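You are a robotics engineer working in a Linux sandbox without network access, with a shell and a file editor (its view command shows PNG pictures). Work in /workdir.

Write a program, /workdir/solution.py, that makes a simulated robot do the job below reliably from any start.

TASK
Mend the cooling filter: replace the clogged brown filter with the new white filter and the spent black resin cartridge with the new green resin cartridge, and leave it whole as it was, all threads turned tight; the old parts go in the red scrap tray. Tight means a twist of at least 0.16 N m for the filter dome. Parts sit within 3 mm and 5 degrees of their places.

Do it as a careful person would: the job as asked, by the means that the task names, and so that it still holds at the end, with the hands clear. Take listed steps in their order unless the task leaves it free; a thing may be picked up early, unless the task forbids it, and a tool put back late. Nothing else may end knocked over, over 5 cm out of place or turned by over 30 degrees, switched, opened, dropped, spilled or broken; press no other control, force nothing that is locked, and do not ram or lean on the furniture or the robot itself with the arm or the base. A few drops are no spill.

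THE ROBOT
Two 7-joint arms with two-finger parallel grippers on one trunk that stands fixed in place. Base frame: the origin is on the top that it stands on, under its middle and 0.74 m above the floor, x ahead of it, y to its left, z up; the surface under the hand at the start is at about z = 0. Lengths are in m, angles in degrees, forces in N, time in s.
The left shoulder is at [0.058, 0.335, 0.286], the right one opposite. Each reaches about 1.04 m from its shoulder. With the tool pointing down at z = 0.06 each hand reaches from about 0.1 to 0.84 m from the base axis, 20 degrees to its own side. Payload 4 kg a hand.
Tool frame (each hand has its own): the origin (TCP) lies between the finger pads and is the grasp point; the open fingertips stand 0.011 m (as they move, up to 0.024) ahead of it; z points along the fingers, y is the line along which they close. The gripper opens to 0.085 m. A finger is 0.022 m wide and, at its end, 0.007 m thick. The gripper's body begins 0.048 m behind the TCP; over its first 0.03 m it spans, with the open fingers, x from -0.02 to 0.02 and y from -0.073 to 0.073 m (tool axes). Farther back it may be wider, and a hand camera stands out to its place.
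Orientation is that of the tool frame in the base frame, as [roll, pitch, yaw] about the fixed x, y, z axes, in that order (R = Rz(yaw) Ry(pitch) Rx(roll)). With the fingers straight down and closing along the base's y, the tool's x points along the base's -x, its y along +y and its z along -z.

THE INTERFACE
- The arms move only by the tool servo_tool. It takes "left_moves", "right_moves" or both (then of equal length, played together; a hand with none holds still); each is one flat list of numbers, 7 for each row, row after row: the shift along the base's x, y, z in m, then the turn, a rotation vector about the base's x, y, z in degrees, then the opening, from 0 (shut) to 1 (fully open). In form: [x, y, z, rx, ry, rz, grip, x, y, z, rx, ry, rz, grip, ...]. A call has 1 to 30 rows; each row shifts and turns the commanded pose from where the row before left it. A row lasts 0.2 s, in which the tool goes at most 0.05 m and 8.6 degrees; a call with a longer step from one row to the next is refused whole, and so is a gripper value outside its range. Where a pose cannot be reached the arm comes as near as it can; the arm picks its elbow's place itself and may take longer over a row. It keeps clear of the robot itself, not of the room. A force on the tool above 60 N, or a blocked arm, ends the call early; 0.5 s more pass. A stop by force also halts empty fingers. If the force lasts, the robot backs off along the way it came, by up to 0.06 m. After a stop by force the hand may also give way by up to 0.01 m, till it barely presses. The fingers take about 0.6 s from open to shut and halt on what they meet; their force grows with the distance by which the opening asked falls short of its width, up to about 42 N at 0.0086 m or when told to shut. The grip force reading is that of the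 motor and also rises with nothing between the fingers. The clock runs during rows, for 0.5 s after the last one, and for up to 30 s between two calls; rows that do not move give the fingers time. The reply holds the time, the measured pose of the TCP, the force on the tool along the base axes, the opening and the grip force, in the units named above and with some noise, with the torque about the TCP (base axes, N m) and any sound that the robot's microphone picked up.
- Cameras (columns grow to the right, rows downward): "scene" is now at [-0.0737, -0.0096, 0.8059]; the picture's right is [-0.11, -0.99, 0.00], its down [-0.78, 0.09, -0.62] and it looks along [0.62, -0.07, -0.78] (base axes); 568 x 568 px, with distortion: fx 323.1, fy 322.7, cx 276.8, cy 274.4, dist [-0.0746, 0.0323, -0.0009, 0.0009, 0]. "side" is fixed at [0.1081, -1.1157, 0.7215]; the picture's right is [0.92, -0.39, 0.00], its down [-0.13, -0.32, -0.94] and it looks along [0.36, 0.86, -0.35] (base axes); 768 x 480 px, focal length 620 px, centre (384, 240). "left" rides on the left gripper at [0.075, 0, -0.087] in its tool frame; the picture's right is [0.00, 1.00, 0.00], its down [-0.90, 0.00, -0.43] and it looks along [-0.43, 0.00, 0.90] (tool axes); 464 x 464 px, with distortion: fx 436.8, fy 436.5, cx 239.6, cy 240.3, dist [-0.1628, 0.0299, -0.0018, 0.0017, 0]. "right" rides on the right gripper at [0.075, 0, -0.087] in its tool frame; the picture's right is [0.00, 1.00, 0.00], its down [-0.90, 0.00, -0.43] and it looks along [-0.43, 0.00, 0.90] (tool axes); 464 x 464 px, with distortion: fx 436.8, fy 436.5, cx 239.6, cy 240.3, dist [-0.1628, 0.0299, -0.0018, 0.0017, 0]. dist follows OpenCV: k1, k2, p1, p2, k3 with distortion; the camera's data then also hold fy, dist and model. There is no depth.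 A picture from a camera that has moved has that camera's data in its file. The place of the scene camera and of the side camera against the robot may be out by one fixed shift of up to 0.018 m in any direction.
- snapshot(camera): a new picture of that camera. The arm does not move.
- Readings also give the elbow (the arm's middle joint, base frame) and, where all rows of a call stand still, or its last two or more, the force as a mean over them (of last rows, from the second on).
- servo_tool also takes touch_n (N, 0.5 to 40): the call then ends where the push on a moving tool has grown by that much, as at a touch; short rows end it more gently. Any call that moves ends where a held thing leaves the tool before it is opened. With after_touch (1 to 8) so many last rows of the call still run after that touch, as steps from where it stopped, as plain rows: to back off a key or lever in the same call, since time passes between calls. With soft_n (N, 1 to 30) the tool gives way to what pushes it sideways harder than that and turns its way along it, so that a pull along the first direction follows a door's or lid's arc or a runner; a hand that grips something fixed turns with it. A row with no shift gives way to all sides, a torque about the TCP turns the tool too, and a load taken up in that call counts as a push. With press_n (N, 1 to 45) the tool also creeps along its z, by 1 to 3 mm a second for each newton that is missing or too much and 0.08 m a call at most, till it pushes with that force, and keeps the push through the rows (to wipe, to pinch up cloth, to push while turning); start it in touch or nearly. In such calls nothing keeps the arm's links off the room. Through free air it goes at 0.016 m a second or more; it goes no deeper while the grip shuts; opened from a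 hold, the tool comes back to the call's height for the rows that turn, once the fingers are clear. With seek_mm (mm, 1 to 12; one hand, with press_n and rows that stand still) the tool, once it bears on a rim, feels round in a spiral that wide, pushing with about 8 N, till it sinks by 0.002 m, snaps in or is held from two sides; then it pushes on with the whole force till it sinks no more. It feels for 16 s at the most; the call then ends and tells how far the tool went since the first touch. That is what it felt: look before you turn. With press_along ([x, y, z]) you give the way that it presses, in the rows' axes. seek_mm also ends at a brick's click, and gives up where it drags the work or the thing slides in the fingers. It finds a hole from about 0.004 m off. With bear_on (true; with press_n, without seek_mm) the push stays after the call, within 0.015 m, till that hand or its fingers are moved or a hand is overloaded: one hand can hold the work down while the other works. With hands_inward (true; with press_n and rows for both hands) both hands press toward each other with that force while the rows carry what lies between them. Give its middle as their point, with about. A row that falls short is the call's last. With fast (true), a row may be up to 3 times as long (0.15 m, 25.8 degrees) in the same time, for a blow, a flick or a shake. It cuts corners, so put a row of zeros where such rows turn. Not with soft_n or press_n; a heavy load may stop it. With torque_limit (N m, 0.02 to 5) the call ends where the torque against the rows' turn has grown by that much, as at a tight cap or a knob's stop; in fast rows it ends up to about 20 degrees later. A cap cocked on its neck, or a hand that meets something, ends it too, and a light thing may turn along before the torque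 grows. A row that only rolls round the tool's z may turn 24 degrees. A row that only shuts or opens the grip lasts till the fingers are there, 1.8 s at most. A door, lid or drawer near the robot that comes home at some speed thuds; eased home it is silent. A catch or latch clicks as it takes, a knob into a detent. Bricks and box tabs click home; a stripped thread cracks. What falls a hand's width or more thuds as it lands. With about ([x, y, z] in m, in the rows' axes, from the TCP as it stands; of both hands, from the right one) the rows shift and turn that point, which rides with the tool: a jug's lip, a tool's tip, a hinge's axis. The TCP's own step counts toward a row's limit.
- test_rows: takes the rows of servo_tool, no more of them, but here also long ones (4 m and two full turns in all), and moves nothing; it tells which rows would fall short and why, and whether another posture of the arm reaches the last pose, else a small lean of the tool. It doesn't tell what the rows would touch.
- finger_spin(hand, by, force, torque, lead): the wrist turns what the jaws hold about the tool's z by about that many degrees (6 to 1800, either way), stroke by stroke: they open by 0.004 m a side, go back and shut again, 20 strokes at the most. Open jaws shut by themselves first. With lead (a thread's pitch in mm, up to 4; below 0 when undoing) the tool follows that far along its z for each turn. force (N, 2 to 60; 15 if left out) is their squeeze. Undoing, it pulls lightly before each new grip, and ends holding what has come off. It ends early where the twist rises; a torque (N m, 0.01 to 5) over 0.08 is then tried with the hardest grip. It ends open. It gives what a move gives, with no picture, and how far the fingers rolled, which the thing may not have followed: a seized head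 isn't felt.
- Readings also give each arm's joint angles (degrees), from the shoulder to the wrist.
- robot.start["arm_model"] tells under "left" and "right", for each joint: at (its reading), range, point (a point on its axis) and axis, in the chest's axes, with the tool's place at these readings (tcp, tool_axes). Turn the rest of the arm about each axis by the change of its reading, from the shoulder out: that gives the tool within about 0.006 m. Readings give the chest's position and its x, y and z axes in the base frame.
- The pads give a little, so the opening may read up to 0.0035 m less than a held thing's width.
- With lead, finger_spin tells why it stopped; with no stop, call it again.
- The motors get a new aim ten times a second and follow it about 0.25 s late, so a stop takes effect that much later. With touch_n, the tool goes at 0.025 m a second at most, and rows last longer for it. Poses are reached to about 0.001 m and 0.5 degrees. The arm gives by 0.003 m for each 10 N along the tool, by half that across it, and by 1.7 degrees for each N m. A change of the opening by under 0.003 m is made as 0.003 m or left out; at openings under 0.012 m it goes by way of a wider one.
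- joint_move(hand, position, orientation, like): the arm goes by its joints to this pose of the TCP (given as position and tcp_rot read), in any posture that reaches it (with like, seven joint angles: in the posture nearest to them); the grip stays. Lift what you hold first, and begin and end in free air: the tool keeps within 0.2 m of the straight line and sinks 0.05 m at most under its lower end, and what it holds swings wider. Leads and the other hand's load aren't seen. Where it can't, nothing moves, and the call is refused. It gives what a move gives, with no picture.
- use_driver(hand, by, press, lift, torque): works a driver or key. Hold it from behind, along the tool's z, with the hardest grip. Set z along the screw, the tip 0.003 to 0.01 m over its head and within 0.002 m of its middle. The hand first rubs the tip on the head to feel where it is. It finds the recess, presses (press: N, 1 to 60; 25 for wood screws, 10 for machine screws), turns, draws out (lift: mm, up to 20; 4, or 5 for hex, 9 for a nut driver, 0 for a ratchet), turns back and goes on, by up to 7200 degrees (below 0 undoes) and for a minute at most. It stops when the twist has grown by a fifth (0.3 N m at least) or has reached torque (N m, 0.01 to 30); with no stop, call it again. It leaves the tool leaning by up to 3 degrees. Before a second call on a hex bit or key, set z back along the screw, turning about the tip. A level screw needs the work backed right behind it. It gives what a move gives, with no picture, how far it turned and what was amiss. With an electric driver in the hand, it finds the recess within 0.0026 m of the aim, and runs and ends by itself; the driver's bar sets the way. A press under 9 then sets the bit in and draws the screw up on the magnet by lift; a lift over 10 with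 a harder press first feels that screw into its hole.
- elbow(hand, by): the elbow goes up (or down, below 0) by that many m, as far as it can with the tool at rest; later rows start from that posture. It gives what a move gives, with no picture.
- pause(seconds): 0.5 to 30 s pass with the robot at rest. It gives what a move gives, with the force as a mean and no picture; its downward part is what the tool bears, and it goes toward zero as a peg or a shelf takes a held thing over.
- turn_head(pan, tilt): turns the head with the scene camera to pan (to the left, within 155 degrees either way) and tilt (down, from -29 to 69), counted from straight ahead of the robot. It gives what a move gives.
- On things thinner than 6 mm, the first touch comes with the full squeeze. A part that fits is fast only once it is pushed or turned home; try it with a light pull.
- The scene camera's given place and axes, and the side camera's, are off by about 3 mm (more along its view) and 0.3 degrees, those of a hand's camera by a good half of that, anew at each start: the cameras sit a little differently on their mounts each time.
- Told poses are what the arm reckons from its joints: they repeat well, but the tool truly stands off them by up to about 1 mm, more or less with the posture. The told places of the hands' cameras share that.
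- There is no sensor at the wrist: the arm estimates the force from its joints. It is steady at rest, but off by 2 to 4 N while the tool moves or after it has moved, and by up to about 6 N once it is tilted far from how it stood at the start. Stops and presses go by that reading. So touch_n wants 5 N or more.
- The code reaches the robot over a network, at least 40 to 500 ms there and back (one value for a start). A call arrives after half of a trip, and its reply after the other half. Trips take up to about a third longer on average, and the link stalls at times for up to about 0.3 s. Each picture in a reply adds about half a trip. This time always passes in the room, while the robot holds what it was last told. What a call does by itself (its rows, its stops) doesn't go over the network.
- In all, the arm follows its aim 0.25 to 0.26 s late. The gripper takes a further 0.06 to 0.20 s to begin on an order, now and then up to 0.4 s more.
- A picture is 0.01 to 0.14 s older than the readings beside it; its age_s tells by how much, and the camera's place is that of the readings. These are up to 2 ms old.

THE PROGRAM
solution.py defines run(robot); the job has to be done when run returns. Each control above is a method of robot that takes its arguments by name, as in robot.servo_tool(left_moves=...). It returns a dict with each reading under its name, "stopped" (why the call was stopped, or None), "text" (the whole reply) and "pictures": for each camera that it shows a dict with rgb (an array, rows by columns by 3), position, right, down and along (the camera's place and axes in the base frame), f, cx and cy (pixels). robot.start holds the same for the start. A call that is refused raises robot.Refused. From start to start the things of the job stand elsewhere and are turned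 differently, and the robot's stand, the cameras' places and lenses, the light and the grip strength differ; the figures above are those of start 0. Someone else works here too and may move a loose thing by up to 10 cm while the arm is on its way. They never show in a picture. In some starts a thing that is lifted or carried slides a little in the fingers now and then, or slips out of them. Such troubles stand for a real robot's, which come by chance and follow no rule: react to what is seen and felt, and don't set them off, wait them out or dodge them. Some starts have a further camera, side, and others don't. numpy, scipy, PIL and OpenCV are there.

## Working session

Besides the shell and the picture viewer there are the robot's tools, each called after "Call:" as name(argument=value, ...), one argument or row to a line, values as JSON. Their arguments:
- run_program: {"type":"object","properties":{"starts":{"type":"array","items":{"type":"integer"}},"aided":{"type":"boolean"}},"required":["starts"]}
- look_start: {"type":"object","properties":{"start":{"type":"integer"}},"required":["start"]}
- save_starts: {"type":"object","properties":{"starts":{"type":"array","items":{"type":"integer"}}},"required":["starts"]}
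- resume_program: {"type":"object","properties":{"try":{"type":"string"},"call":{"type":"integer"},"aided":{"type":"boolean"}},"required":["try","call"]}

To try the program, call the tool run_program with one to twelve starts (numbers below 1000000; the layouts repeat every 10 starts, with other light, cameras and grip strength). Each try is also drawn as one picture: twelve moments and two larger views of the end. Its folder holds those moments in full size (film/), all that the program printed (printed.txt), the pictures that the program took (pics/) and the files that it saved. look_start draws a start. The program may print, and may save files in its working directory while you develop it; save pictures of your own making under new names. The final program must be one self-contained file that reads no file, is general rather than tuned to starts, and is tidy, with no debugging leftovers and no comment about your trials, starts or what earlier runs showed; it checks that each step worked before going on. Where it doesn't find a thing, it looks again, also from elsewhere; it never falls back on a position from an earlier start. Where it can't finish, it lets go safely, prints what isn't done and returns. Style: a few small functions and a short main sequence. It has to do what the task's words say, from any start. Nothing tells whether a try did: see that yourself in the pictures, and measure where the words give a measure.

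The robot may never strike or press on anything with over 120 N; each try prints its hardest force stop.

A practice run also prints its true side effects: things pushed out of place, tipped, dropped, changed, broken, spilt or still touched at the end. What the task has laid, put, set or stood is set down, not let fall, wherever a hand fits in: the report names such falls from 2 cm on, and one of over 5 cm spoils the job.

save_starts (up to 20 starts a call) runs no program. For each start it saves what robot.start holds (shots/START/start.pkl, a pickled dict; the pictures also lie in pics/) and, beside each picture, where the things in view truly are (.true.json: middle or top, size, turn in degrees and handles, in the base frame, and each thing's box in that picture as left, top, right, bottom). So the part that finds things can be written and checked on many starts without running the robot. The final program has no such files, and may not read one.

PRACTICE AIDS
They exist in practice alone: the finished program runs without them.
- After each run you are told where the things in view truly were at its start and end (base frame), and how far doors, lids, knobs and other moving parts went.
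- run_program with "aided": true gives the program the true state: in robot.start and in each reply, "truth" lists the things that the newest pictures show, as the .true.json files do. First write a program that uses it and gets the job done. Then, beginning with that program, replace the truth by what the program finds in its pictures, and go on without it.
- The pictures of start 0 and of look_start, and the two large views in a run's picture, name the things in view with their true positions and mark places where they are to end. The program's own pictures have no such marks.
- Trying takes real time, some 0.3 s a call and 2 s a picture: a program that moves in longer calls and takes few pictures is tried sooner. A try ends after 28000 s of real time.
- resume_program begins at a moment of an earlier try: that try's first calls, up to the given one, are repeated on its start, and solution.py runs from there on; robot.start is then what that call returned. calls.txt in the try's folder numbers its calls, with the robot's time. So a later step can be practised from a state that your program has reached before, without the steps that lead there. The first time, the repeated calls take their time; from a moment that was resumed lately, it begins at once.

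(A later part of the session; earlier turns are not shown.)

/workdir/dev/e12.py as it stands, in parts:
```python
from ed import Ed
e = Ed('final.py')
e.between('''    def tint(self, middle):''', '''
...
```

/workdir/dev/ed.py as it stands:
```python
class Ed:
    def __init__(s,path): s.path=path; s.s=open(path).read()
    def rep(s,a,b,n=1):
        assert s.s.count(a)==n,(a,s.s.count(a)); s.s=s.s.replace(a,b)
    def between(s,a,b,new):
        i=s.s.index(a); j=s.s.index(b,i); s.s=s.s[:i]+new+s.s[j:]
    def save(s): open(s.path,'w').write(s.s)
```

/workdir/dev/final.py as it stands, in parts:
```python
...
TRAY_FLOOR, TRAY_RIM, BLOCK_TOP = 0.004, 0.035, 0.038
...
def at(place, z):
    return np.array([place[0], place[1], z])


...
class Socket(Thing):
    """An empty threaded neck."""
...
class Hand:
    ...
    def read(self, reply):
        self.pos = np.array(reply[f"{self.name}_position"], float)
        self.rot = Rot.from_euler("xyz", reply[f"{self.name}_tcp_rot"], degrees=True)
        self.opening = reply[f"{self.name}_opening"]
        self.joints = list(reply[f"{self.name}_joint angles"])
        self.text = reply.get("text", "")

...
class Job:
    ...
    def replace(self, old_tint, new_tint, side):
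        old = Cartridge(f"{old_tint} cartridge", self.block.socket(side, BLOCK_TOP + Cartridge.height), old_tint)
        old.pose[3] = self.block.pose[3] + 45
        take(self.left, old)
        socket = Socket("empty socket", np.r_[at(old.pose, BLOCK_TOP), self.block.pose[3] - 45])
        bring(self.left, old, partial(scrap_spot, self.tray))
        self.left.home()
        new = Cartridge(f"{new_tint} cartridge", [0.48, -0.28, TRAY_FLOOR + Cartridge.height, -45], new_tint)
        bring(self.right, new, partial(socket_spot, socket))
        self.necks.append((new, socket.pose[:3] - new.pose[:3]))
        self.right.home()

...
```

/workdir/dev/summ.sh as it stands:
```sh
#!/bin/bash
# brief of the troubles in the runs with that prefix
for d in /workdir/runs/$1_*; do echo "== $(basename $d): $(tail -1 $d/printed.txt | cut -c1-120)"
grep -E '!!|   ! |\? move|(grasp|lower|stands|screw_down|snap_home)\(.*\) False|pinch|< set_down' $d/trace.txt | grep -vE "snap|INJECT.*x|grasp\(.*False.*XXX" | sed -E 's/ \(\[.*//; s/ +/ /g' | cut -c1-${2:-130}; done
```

Call:
run_program(
  starts=[5,8,26,9,11,3],
  aided=true,
)

```text
start 5: the program ran to its end; ended at 1035 s after 622 calls; force stops 0; side effects: none; picture: runs/029_start5/film.png
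truly, at the start (base frame, m): cooling filter block middle [0.485, 0.007, 0.074], turned 71.0 degrees; new white filter middle [0.481, -0.279, 0.047], turned 78.0 degrees; new green resin cartridge middle [0.496, -0.209, 0.047], turned 78.0 degrees; filter dome middle [0.458, -0.047, 0.095], turned 71.0 degrees; filter dome middle [0.497, 0.067, 0.095], turned 71.0 degrees; yellow locking bar middle [0.478, 0.01, 0.148], turned 71.0 degrees; clogged brown filter middle [0.458, -0.047, 0.081], turned 71.0 degrees; spent black resin cartridge middle [0.497, 0.067, 0.081], turned 71.0 degrees; red scrap tray top [0.503, 0.33, 0.004], turned 63.0 degrees; spares tray middle [0.488, -0.244, 0.007], turned 78.0 degrees; cooling filter leaflet middle [0.171, 0.017, 0.133], turned 86.0 degrees; red scrap tray middle [0.503, 0.33, 0.018], turned 63.0 degrees
truly, at the end (base frame, m): cooling filter block middle [0.486, 0.007, 0.074], turned 69.0 degrees; new white filter middle [0.458, -0.047, 0.081], turned 59.0 degrees; new green resin cartridge middle [0.501, 0.066, 0.081], turned 57.0 degrees; filter dome middle [0.458, -0.047, 0.095], turned -156.0 degrees; filter dome middle [0.5, 0.066, 0.095], turned 18.0 degrees; yellow locking bar middle [0.479, 0.01, 0.148], turned 69.0 degrees; clogged brown filter middle [0.523, 0.369, 0.047], turned 62.0 degrees; spent black resin cartridge middle [0.482, 0.29, 0.047], turned 62.0 degrees; red scrap tray top [0.504, 0.331, 0.004], turned 62.0 degrees; red scrap tray middle [0.504, 0.331, 0.018], turned 62.0 degrees; spares tray middle [0.489, -0.246, 0.007], turned 78.0 degrees
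The cooling filter is mended.

start 8: the program ran to its end; ended at 1093 s after 622 calls; force stops 0; side effects: cf dome0 on the floor; picture: runs/029_start8/film.png
truly, at the start (base frame, m): cooling filter block middle [0.453, -0.095, 0.074], turned 99.0 degrees; new white filter middle [0.539, -0.374, 0.047], turned 95.0 degrees; new green resin cartridge middle [0.532, -0.303, 0.047], turned 95.0 degrees; filter dome middle [0.455, -0.155, 0.095], turned 99.0 degrees; filter dome middle [0.436, -0.037, 0.095], turned 99.0 degrees; yellow locking bar middle [0.445, -0.096, 0.148], turned 99.0 degrees; clogged brown filter middle [0.455, -0.155, 0.081], turned 99.0 degrees; spent black resin cartridge middle [0.436, -0.037, 0.081], turned 99.0 degrees; red scrap tray top [0.536, 0.214, 0.004], turned 91.0 degrees; spares tray middle [0.536, -0.338, 0.007], turned 95.0 degrees; red scrap tray middle [0.536, 0.214, 0.018], turned 91.0 degrees; cooling filter leaflet middle [0.174, -0.021, 0.133], turned 92.0 degrees
truly, at the end (base frame, m): cooling filter block middle [0.453, -0.096, 0.074], turned 99.0 degrees; new white filter middle [0.455, -0.156, 0.081], turned 89.0 degrees; new green resin cartridge middle [0.436, -0.037, 0.081], turned 108.0 degrees; filter dome middle [0.438, 0.988, -0.713], turned -16.0 degrees; filter dome middle [0.455, -0.156, 0.095], turned -132.0 degrees; yellow locking bar middle [0.333, -0.408, 0.017], turned 90.0 degrees; clogged brown filter middle [0.535, 0.259, 0.047], turned 85.0 degrees; spent black resin cartridge middle [0.536, 0.168, 0.047], turned 92.0 degrees; red scrap tray top [0.536, 0.214, 0.004], turned 91.0 degrees; spares tray middle [0.536, -0.338, 0.007], turned 95.0 degrees; red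 scrap tray middle [0.536, 0.214, 0.018], turned 91.0 degrees
Stopped: the dome is not to be seen. Not done: screw the domes on tight; put the locking bar back.

start 26: the program ran to its end; ended at 777 s after 474 calls; force stops 0; side effects: none; picture: runs/029_start26/film.png
truly, at the start (base frame, m): cooling filter block middle [0.491, -0.026, 0.074], turned 96.0 degrees; new white filter middle [0.53, -0.328, 0.047], turned 109.0 degrees; new green resin cartridge middle [0.507, -0.26, 0.047], turned 109.0 degrees; filter dome middle [0.49, -0.087, 0.095], turned 96.0 degrees; filter dome middle [0.477, 0.033, 0.095], turned 96.0 degrees; yellow locking bar middle [0.484, -0.027, 0.148], turned 96.0 degrees; clogged brown filter middle [0.49, -0.087, 0.081], turned 96.0 degrees; spent black resin cartridge middle [0.477, 0.033, 0.081], turned 96.0 degrees; red scrap tray top [0.542, 0.227, 0.004], turned 102.0 degrees; spares tray middle [0.518, -0.294, 0.007], turned 109.0 degrees; cooling filter leaflet middle [0.177, -0.003, 0.133], turned 88.0 degrees; red scrap tray middle [0.542, 0.227, 0.018], turned 102.0 degrees
truly, at the end (base frame, m): cooling filter block middle [0.492, -0.026, 0.074], turned 96.0 degrees; new white filter middle [0.49, -0.087, 0.081], turned 113.0 degrees; new green resin cartridge middle [0.391, -0.089, 0.043], turned 154.0 degrees; filter dome middle [0.331, -0.176, 0.057], turned -159.0 degrees; filter dome middle [0.339, 0.191, 0.057], turned 165.0 degrees; yellow locking bar middle [0.335, -0.399, 0.017], turned 90.0 degrees; clogged brown filter middle [0.532, 0.27, 0.047], turned 102.0 degrees; spent black resin cartridge middle [0.551, 0.182, 0.047], turned 0.0 degrees; red scrap tray top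 [0.542, 0.227, 0.004], turned 102.0 degrees; spares tray middle [0.518, -0.294, 0.007], turned 109.0 degrees; red scrap tray middle [0.542, 0.227, 0.018], turned 102.0 degrees
Stopped: the empty socket is not to be seen. Not done: replace the resin cartridge; screw the domes on tight; put the locking bar back.

start 9: the program ran to its end; ended at 1234 s after 608 calls; force stops 0; side effects: none; picture: runs/029_start9/film.png
truly, at the start (base frame, m): cooling filter block middle [0.493, -0.09, 0.074], turned 56.0 degrees; new white filter middle [0.488, -0.365, 0.047], turned 80.0 degrees; new green resin cartridge middle [0.501, -0.294, 0.047], turned 80.0 degrees; filter dome middle [0.453, -0.135, 0.095], turned 56.0 degrees; filter dome middle [0.519, -0.035, 0.095], turned 56.0 degrees; yellow locking bar middle [0.486, -0.085, 0.148], turned 56.0 degrees; clogged brown filter middle [0.453, -0.135, 0.081], turned 56.0 degrees; spent black resin cartridge middle [0.519, -0.035, 0.081], turned 56.0 degrees; red scrap tray top [0.441, 0.199, 0.004], turned 64.0 degrees; red scrap tray middle [0.441, 0.199, 0.018], turned 64.0 degrees; spares tray middle [0.494, -0.329, 0.007], turned 80.0 degrees; cooling filter leaflet middle [0.178, -0.043, 0.133], turned 94.0 degrees
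truly, at the end (base frame, m): cooling filter block middle [0.492, -0.089, 0.074], turned 56.0 degrees; new white filter middle [0.452, -0.134, 0.081], turned 46.0 degrees; new green resin cartridge middle [0.52, -0.035, 0.081], turned 105.0 degrees; filter dome middle [0.452, -0.135, 0.095], turned 86.0 degrees; filter dome middle [0.519, -0.035, 0.095], turned -132.0 degrees; yellow locking bar middle [0.485, -0.085, 0.148], turned 56.0 degrees; clogged brown filter middle [0.459, 0.238, 0.047], turned 65.0 degrees; spent black resin cartridge middle [0.42, 0.158, 0.047], turned -95.0 degrees; red scrap tray top [0.441, 0.199, 0.004], turned 64.0 degrees; spares tray middle [0.494, -0.329, 0.007], turned 80.0 degrees; red scrap tray middle [0.441, 0.199, 0.018], turned 64.0 degrees
The cooling filter is mended.

start 11: the program ran to its end; ended at 513 s after 295 calls; force stops 0; side effects: cf pleat on the floor; picture: runs/029_start11/film.png
truly, at the start (base frame, m): cooling filter block middle [0.508, 0.051, 0.074], turned 65.0 degrees; new white filter middle [0.491, -0.268, 0.047], turned 110.0 degrees; new green resin cartridge middle [0.467, -0.2, 0.047], turned 110.0 degrees; filter dome middle [0.475, 0.0, 0.095], turned 65.0 degrees; filter dome middle [0.527, 0.108, 0.095], turned 65.0 degrees; yellow locking bar middle [0.501, 0.054, 0.148], turned 65.0 degrees; clogged brown filter middle [0.475, 0.0, 0.081], turned 65.0 degrees; spent black resin cartridge middle [0.527, 0.108, 0.081], turned 65.0 degrees; red scrap tray top [0.488, 0.308, 0.004], turned 80.0 degrees; spares tray middle [0.479, -0.234, 0.007], turned 110.0 degrees; red scrap tray middle [0.488, 0.308, 0.018], turned 80.0 degrees; cooling filter leaflet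 middle [0.178, -0.02, 0.133], turned 90.0 degrees
truly, at the end (base frame, m): cooling filter block middle [0.508, 0.051, 0.074], turned 65.0 degrees; new white filter middle [0.692, -0.201, -0.721], turned -76.0 degrees; new green resin cartridge middle [0.467, -0.2, 0.047], turned 110.0 degrees; filter dome middle [0.346, -0.03, 0.057], turned 169.0 degrees; filter dome middle [0.34, 0.188, 0.057], turned -128.0 degrees; yellow locking bar middle [0.34, -0.4, 0.017], turned 90.0 degrees; clogged brown filter middle [0.495, 0.351, 0.047], turned 80.0 degrees; spent black resin cartridge middle [0.527, 0.108, 0.081], turned 65.0 degrees; red scrap tray top [0.488, 0.308, 0.004], turned 80.0 degrees; red scrap tray middle [0.488, 0.308, 0.018], turned 80.0 degrees; spares tray middle [0.479, -0.234, 0.007], turned 110.0 degrees
Stopped: the white cartridge is not to be seen. Not done: replace the filter; replace the resin cartridge; screw the domes on tight; put the locking bar back.

start 3: the program ran to its end; ended at 1234 s after 708 calls; force stops 0; side effects: cf resin old was dropped, not set down; picture: runs/029_start3/film.png
truly, at the start (base frame, m): cooling filter block middle [0.472, 0.068, 0.074], turned 97.0 degrees; new white filter middle [0.527, -0.225, 0.047], turned 103.0 degrees; new green resin cartridge middle [0.511, -0.155, 0.047], turned 103.0 degrees; filter dome middle [0.472, 0.007, 0.095], turned 97.0 degrees; filter dome middle [0.457, 0.126, 0.095], turned 97.0 degrees; yellow locking bar middle [0.465, 0.067, 0.148], turned 97.0 degrees; clogged brown filter middle [0.472, 0.007, 0.081], turned 97.0 degrees; spent black resin cartridge middle [0.457, 0.126, 0.081], turned 97.0 degrees; red scrap tray top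 [0.446, 0.311, 0.004], turned 87.0 degrees; red scrap tray middle [0.446, 0.311, 0.018], turned 87.0 degrees; spares tray middle [0.519, -0.19, 0.007], turned 103.0 degrees; cooling filter leaflet middle [0.171, 0.054, 0.133], turned 89.0 degrees
truly, at the end (base frame, m): cooling filter block middle [0.472, 0.068, 0.074], turned 97.0 degrees; new white filter middle [0.472, 0.008, 0.081], turned 110.0 degrees; new green resin cartridge middle [0.457, 0.126, 0.081], turned 110.0 degrees; filter dome middle [0.472, 0.008, 0.095], turned 112.0 degrees; filter dome middle [0.456, 0.127, 0.095], turned -81.0 degrees; yellow locking bar middle [0.464, 0.067, 0.148], turned 97.0 degrees; clogged brown filter middle [0.447, 0.356, 0.047], turned 87.0 degrees; spent black resin cartridge middle [0.443, 0.267, 0.047], turned 144.0 degrees; red scrap tray top [0.446, 0.311, 0.004], turned 87.0 degrees; red scrap tray middle [0.446, 0.311, 0.018], turned 87.0 degrees; spares tray middle [0.519, -0.19, 0.007], turned 103.0 degrees
The cooling filter is mended.
```

```bash
cd /workdir; bash dev/summ.sh 029 110 | grep -v "move retried" | head -90; echo; grep -n "" runs/029_start26/trace.txt | tail -45 | cut -c1-170
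```

```text
== 029_start11: Stopped: the white cartridge is not to be seen. Not done: replace the filter; replace the resin cartridge; screw the dom
 84.5 ! right ['heard: pop']
 434.6 !! INJECT drop white cartridge [ 0.488 -0.2129 0.2487]
 438.1 ! right ['heard: thud']
 438.1 !! socket_spot(empty socket R) Dropped('the white cartridge slipped out of the fingers')
 503.5 !! stand_up(R white cartridge) Stuck('the white cartridge is not to be seen')
 503.5 !! grasp(R white cartridge) Stuck('the white cartridge is not to be seen')
 503.5 !! take(R white cartridge) Stuck('the white cartridge is not to be seen')
 503.5 !! bring(R white cartridge) Stuck('the white cartridge is not to be seen')
== 029_start26: Stopped: the empty socket is not to be seen. Not done: replace the resin cartridge; screw the domes on tight; put the lo
 80.3 ! right ['heard: pop']
 292.4 !! INJECT drop dome [0.399 0.0959 0.3251]
 295.6 !! bare_spot(L) Dropped('the dome slipped out of the fingers')
 336.2 = pinch(L dome 0) True [0.3326 0.0012 0.0304] 102.1 0.0487
 366.8 < set_down(L ((0.36, 0.37), (0.45, 0.44), (0.36, 0.25)) 90 85) None [0.3352 0.3694 0.28 ] 89.7 0.0619
 366.8 = grasp(L dome) False [0.3352 0.3694 0.28 ] 89.7 0.0619
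 562.1 = pinch(L black cartridge 0) True [ 0.5411 -0.0035 0.0621] 15.7 0.0365
 587.6 < set_down(L ((0.36, 0.37), (0.45, 0.44), (0.36, 0.25)) 90 85) None [0.3361 0.3703 0.25 ] 90.3 0.0583
 587.6 = grasp(L black cartridge) False [0.3361 0.3703 0.25 ] 90.3 0.0583
 632.1 = pinch(L black cartridge 0) True [0.3382 0.4092 0.0334] 269.6 0.0365
 664.0 < set_down(L ((0.36, 0.37), (0.45, 0.44), (0.36, 0.25)) 90 85) None [0.3402 0.3697 0.2504] 90.0 0.0583
 664.0 = grasp(L black cartridge) False [0.3402 0.3697 0.2504] 90.0 0.0583
 752.2 !! socket_spot(empty socket R) Stuck('the empty socket is not to be seen')
 752.2 !! bring(R green cartridge) Stuck('the empty socket is not to be seen')
 771.0 < set_down(R) None [ 0.3908 -0.0893 0.2504] 0.1 0.0581
== 029_start3: The cooling filter is mended.
 81.9 ! right ['heard: pop']
 298.9 !! INJECT drop dome [0.437 0.1253 0.2942]
 302.1 !! bare_spot(L) Dropped('the dome slipped out of the fingers')
 486.1 !! INJECT drop black cartridge [0.4458 0.2992 0.3328]
 489.1 !! scrap_spot(scrap tray L) Dropped('the black cartridge slipped out of the fingers')
 528.6 = pinch(L black cartridge 0) False [0.3889 0.2413 0.0652] 43.9 0.0476
 551.5 = pinch(L black cartridge 180) True [0.4318 0.2852 0.0377] 224.7 0.0368
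 582.3 < set_down(L ((0.36, 0.37), (0.45, 0.44), (0.36, 0.25)) 90 0) None [0.3223 0.462 0.2503] 89.8 0.0584
 582.3 = grasp(L black cartridge) False [0.3223 0.462 0.2503] 89.8 0.0584
 627.2 = pinch(L black cartridge 0) True [0.3264 0.5333 0.0333] 268.9 0.0368
 659.2 < set_down(L ((0.36, 0.37), (0.45, 0.44), (0.36, 0.25)) 90 85) None [0.3233 0.4604 0.25 ] 90.4 0.0584
 659.2 = grasp(L black cartridge) False [0.3233 0.4604 0.25 ] 90.4 0.0584
 945.9 = pinch(L dome 0) True [0.3615 0.1026 0.0362] 9.8 0.0492
 973.8 < set_down(L ((0.36, 0.37), (0.45, 0.44), (0.36, 0.25)) 90 85) None [0.3209 0.46 0.2808] 90.1 0.062
 973.8 = grasp(L dome) False [0.3209 0.46 0.2808] 90.1 0.062
1015.3 = pinch(L dome 0) True [0.2937 0.4227 0.0307] 85.5 0.0496
1043.8 < set_down(L ((0.36, 0.37), (0.45, 0.44), (0.36, 0.25)) 90 85) None [0.3232 0.4587 0.28 ] 89.8 0.0624
1043.8 = grasp(L dome) False [0.3232 0.4587 0.28 ] 89.8 0.0624
== 029_start5: The cooling filter is mended.
 78.1 ! right ['heard: pop']
 286.4 !! INJECT drop dome [0.4525 0.0848 0.3009]
 289.6 !! bare_spot(L) Dropped('the dome slipped out of the fingers')
 572.2 !! INJECT drop dome [ 0.4325 -0.0444 0.2808]
 575.4 !! neck_spot(white cartridge [-0.0004 -0.0004 -0.0852] R) Dropped('the dome slipped out of the fingers'
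 611.0 = pinch(R dome 0) True [ 0.4013 -0.1264 0.03 ] -1.8 0.0512
 639.7 < set_down(R ((0.36, 0.37), (0.45, 0.44), (0.36, 0.25)) -90 85) None [ 0.4397 -0.4403 0.2809] -89.9 0.0
 639.7 = grasp(R dome) False [ 0.4397 -0.4403 0.2809] -89.9 0.0624
 809.7 = pinch(L dome 0) True [0.3477 0.2432 0.0301] 325.8 0.0506
 846.0 < set_down(L ((0.36, 0.37), (0.45, 0.44), (0.36, 0.25)) 90 85) None [0.3304 0.3696 0.2804] 90.3 0.0624
 846.0 = grasp(L dome) False [0.3304 0.3696 0.2804] 90.3 0.0624
== 029_start8: Stopped: the dome is not to be seen. Not done: screw the domes on tight; put the locking bar back.
 89.7 ! right ['heard: pop']
 432.3 !! INJECT drop white cartridge [ 0.5066 -0.2902 0.249 ]
 435.4 !! socket_spot(empty socket R) Dropped('the white cartridge slipped out of the fingers')
 477.3 = pinch(R white cartridge 0) False [ 0.4453 -0.2324 0.0605] 0.7 0.0476
 500.5 = pinch(R white cartridge 180) True [ 0.5055 -0.2315 0.0378] -179.3 0.0364
 531.9 < set_down(R ((0.36, 0.37), (0.45, 0.44), (0.36, 0.25)) -90 0) None [ 0.4153 -0.2814 0.2498] -89.9 0.05
 531.9 = grasp(R white cartridge) False [ 0.4153 -0.2814 0.2498] -89.9 0.0584
 579.2 = pinch(R white cartridge 0) True [ 0.4173 -0.2799 0.0331] -90.0 0.0364
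 606.8 < set_down(R ((0.36, 0.37), (0.45, 0.44), (0.36, 0.25)) -90 85) None [ 0.4144 -0.2808 0.25 ] -89.9 0.05
 606.8 = grasp(R white cartridge) False [ 0.4144 -0.2808 0.25 ] -89.9 0.058
 784.0 !! INJECT drop dome [ 0.4296 -0.1892 0.2804]
 787.4 !! neck_spot(white cartridge [ 0.0006 -0.0002 -0.085 ] R) Dropped('the dome slipped out of the fingers'
 973.8 = pinch(L dome 0) True [ 0.3038 -0.2099 0.0309] 55.5 0.0501
1005.6 < set_down(L ((0.36, 0.37), (0.45, 0.44), (0.36, 0.25)) 90 85) None [0.3368 0.37 0.2797] 90.0 0.0624
1005.6 = grasp(L dome) False [0.3368 0.37 0.2797] 90.0 0.0624
1031.7 ! left ['stopped in row 7 (left hand): the held thing left the tool; the commanded pose is now the meas
1032.9 ! left ['heard: thud, thud']
1084.6 !! stand_up(L dome) Stuck('the dome is not to be seen')
1084.6 !! grasp(L dome) Stuck('the dome is not to be seen')
1084.6 !! take(L dome) Stuck('the dome is not to be seen')
1084.6 !! bring(L dome) Stuck('the dome is not to be seen')
== 029_start9: The cooling filter is mended.
 97.2 ! right ['heard: pop']
 539.0 !! INJECT drop black cartridge [0.4867 0.063 0.2866]
 542.8 !! scrap_spot(scrap tray L) Dropped('the black cartridge slipped out of the fingers')
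 590.5 = pinch(L black cartridge 0) True [0.5836 0.2833 0.033 ] -11.6 0.0372
 619.3 < set_down(L ((0.36, 0.37), (0.45, 0.44), (0.36, 0.25)) 90 85) None [0.336 0.3697 0.2504] 89.9 0.0576
 619.3 = grasp(L black cartridge) False [0.336 0.3697 0.2504] 89.9 0.0576
 717.2 !! INJECT drop green cartridge [ 0.5105 -0.1543 0.2486]
 721.2 !! socket_spot(empty socket R) Dropped('the green cartridge slipped out of the fingers')
 771.5 = pinch(R green cartridge 0) True [ 0.5982 -0.2041 0.0331] -214.3 0.0372
 807.2 < set_down(R ((0.36, 0.37), (0.45, 0.44), (0.36, 0.25)) -90 85) None [ 0.4443 -0.4743 0.2499] -89.9 0.0
 807.2 = grasp(R green cartridge) False [ 0.4443 -0.4743 0.2499] -89.9 0.0576

174: 678.5   = measure(black cartridge) [0.341  0.3612 0.0846 0.    ] q 0.56 pic 87
175: 681.3   = grasp(L black cartridge) True [0.3407 0.3615 0.0795] 0.0 0.0365 ([-1.4, -0.1, 4.7], 0.13, [-56, 72, -97, 133, 72, 83, 103])
176: 684.5   = loosen(black cartridge L) None [0.3405 0.361  0.0875] 0.0 0.0365 ([0.4, 0.1, 0.8], -0.06, [-56, 71, -98, 133, 71, 83, 103])
177: 686.9 < take(L black cartridge) None [0.3403 0.3614 0.2499] 0.0 0.0365 ([-0.3, 1.2, -0.5], -0.01, [-62, 57, -118, 116, 48, 96, 115])
178: 686.9 > bring(L black cartridge)
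179: 689.0   = find(scrap tray) [ 0.5408  0.2267  0.035  12.    ] q 0.56 pic 88
180: 689.0   = scrap_spot(scrap tray L) [ 0.5502  0.1827  0.089  57.    ] [0.5418 0.2273 0.3395] 12.0 0.0365 ([-2.0, 1.7, 0.0], -0.05, [-22, 49, -89, 67, 51, 104, 119])
181: 698.5   = feel(L 0.124) False [0.5499 0.1825 0.1246] 57.0 0.0365 ([-1.5, 1.4, 1.8], 0.1, [-17, 58, -70, 87, 56, 75, 64])
182: 698.5   = in_hand(L) [ 0.5498  0.1826  0.1264 57.    ] [0.5499 0.1825 0.1246] 57.0 0.0365 ([-1.5, 1.4, 1.8], 0.1, [-17, 58, -70, 87, 56, 75, 64]) q 0.29 pic 89
183: 703.6   = feel(L 0.07200000000000001) True [0.5504 0.1822 0.0869] 56.7 0.0365 ([-2.5, 1.5, 4.5], 0.1, [-16, 61, -66, 89, 58, 71, 63])
184: 703.6   = in_hand(L) [ 0.5503  0.1824  0.0888 56.7005] [0.5504 0.1822 0.0869] 56.7 0.0365 ([-2.5, 1.5, 4.5], 0.1, [-16, 61, -66, 89, 58, 71, 63]) q 0.28 pic 90
185: 703.6   = lower(L [ 0.5502  0.1827  0.089  57.    ]) True [0.5504 0.1822 0.0869] 56.7 0.0365 ([-2.5, 1.5, 4.5], 0.1, [-16, 61, -66, 89, 58, 71, 63])
186: 708.1   = measure(black cartridge) [ 0.5502  0.1826  0.089  57.    ] q 0.81 pic 92
187: 708.1   = stands(L black cartridge) True [0.5495 0.1821 0.2508] 57.0 0.0583 ([-0.5, 1.4, 0.9], -0.02, [-17, 49, -75, 75, 47, 88, 71])
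188: 708.1 < bring(L black cartridge) None [0.5495 0.1821 0.2508] 57.0 0.0583 ([-0.5, 1.4, 0.9], -0.02, [-17, 49, -75, 75, 47, 88, 71])
189: 710.7 > bring(R green cartridge)
190: 710.7   > take(R green cartridge)
191: 713.5     = find(green cartridge) [  0.5068  -0.2604   0.089  -45.    ] q 1.0 pic 93
192: 714.9     = find(green cartridge) [  0.5067  -0.2606   0.089  -45.    ] q 0.96 pic 94
193: 725.4     = feel(R 0.084) False [ 0.5068 -0.2605  0.0832] -45.0 0.0583 ([0.6, 0.7, 1.5], -0.05, [-30, 58, -69, 101, 59, 66, 76])
194: 725.4     = measure(green cartridge) [  0.5069  -0.2605   0.0886 -45.    ] q 0.68 pic 95
195: 728.1     = grasp(R green cartridge) True [ 0.5069 -0.2605  0.0836] -45.0 0.0372 ([0.4, 0.9, 1.7], -0.06, [-30, 58, -69, 101, 59, 66, 76])
196: 731.2     = loosen(green cartridge R) None [ 0.5067 -0.2606  0.0907] -45.0 0.0372 ([0.8, 0.9, -0.2], -0.22, [-30, 57, -70, 101, 59, 67, 76])
197: 733.6   < take(R green cartridge) None [ 0.5069 -0.2602  0.2501] -45.0 0.0372 ([0.6, 0.5, -0.9], -0.24, [-33, 46, -81, 88, 45, 85, 86])
198: 739.5      ? move retried right 3 [0.341  0.3612 0.25  ] [0.3569 0.2902 0.2478] (np.float64(-38.565362700997376), 0) ([-1.1, 1.1, -1.3], 0.03, [64, 69, -55, 2, 54, 1
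199: 739.5   = find(empty socket) None q 0.68 pic 96
200: 742.2      ? move retried right 3 [0.341  0.3612 0.34  ] [0.3533 0.2933 0.254 ] (np.float64(-38.565362700997376), 0) ([0.5, 0.4, -1.4], -0.1, [64, 68, -55, 2, 54, 10
201: 742.2   = find(empty socket) None q 0.68 pic 97
202: 744.8      ? move retried right 3 [0.261  0.3612 0.34  ] [0.3412 0.2977 0.2633] (np.float64(-38.565362700997376), 0) ([-0.1, 0.8, -0.4], -0.26, [66, 68, -55, 1, 54, 
203: 744.8   = find(empty socket) None q 0.68 pic 98
204: 746.6   = find(empty socket) None q 0.23 pic 99
205: 749.6      ? move retried right 3 [0.301  0.4912 0.34  ] [0.3004 0.2624 0.3401] (np.float64(-38.565362700997376), 0) ([0.5, -0.1, -1.1], -0.12, [67, 61, -59, 2, 58, 
206: 749.6   = find(empty socket) None q 0.03 pic 100
207: 752.2      ? move retried right 3 [0.401  0.3612 0.34  ] [0.3004 0.2624 0.3402] (np.float64(-38.565362700997376), 0) ([0.6, -0.3, -1.1], -0.12, [67, 61, -59, 2, 58, 
208: 752.2   = find(empty socket) None q 0.23 pic 101
209: 752.2   !! socket_spot(empty socket R) Stuck('the empty socket is not to be seen')
210: 752.2 !! bring(R green cartridge) Stuck('the empty socket is not to be seen')
211: 752.2 > let_go(R)
212: 752.2   > set_down(R)
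213: 756.0     = bare_spot(R ()) [ 0.3904 -0.0895  0.085   0.    ] [ 0.3707 -0.1204  0.3396] 0.0 0.0372 ([0.1, 0.9, -0.6], -0.13, [-18, 42, -101, 89, 41, 98, 101])
214: 768.0     = feel(R 0.015) True [ 0.3913 -0.0886  0.0796] 0.0 0.0372 ([-1.2, 0.8, 2.0], -0.03, [-7, 61, -77, 110, 66, 70, 85])
215: 771.0   < set_down(R) None [ 0.3908 -0.0893  0.2504] 0.1 0.0581 ([-0.8, 0.6, 0.6], -0.17, [-11, 48, -91, 96, 48, 87, 96])
216: 774.4 < let_go(R) None [ 0.4206 -0.3803  0.3195] 0.0 0.0619 ([0.0, 0.1, 0.6], -0.06, [-59, 49, -108, 94, 47, 100, 134])
217: 774.4 > let_go(L)
218: 776.6 < let_go(L) None [0.4202 0.3805 0.3197] 0.0 0.0624 ([-0.6, -0.3, 2.3], -0.02, [-58, 50, -109, 94, 48, 102, 133])
```

```bash
cd /workdir/dev && python3 - <<'EOF'
from ed import Ed
e=Ed('final.py')
e.rep('''        socket = Socket("empty socket", np.r_[at(old.pose, BLOCK_TOP), self.block.pose[3] - 45])
''','''        nearest = min((self.block.socket(end, BLOCK_TOP) for end in (-1, 1)), key=partial(apart, old.pose))
        socket = Socket("empty socket", np.r_[nearest[:3], self.block.pose[3] - 45])
''')
e.save()
EOF
cat final.py hook.py > ../solution.py && python3 -c "import ast;ast.parse(open('../solution.py').read())"
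```

```text
(no output)
```

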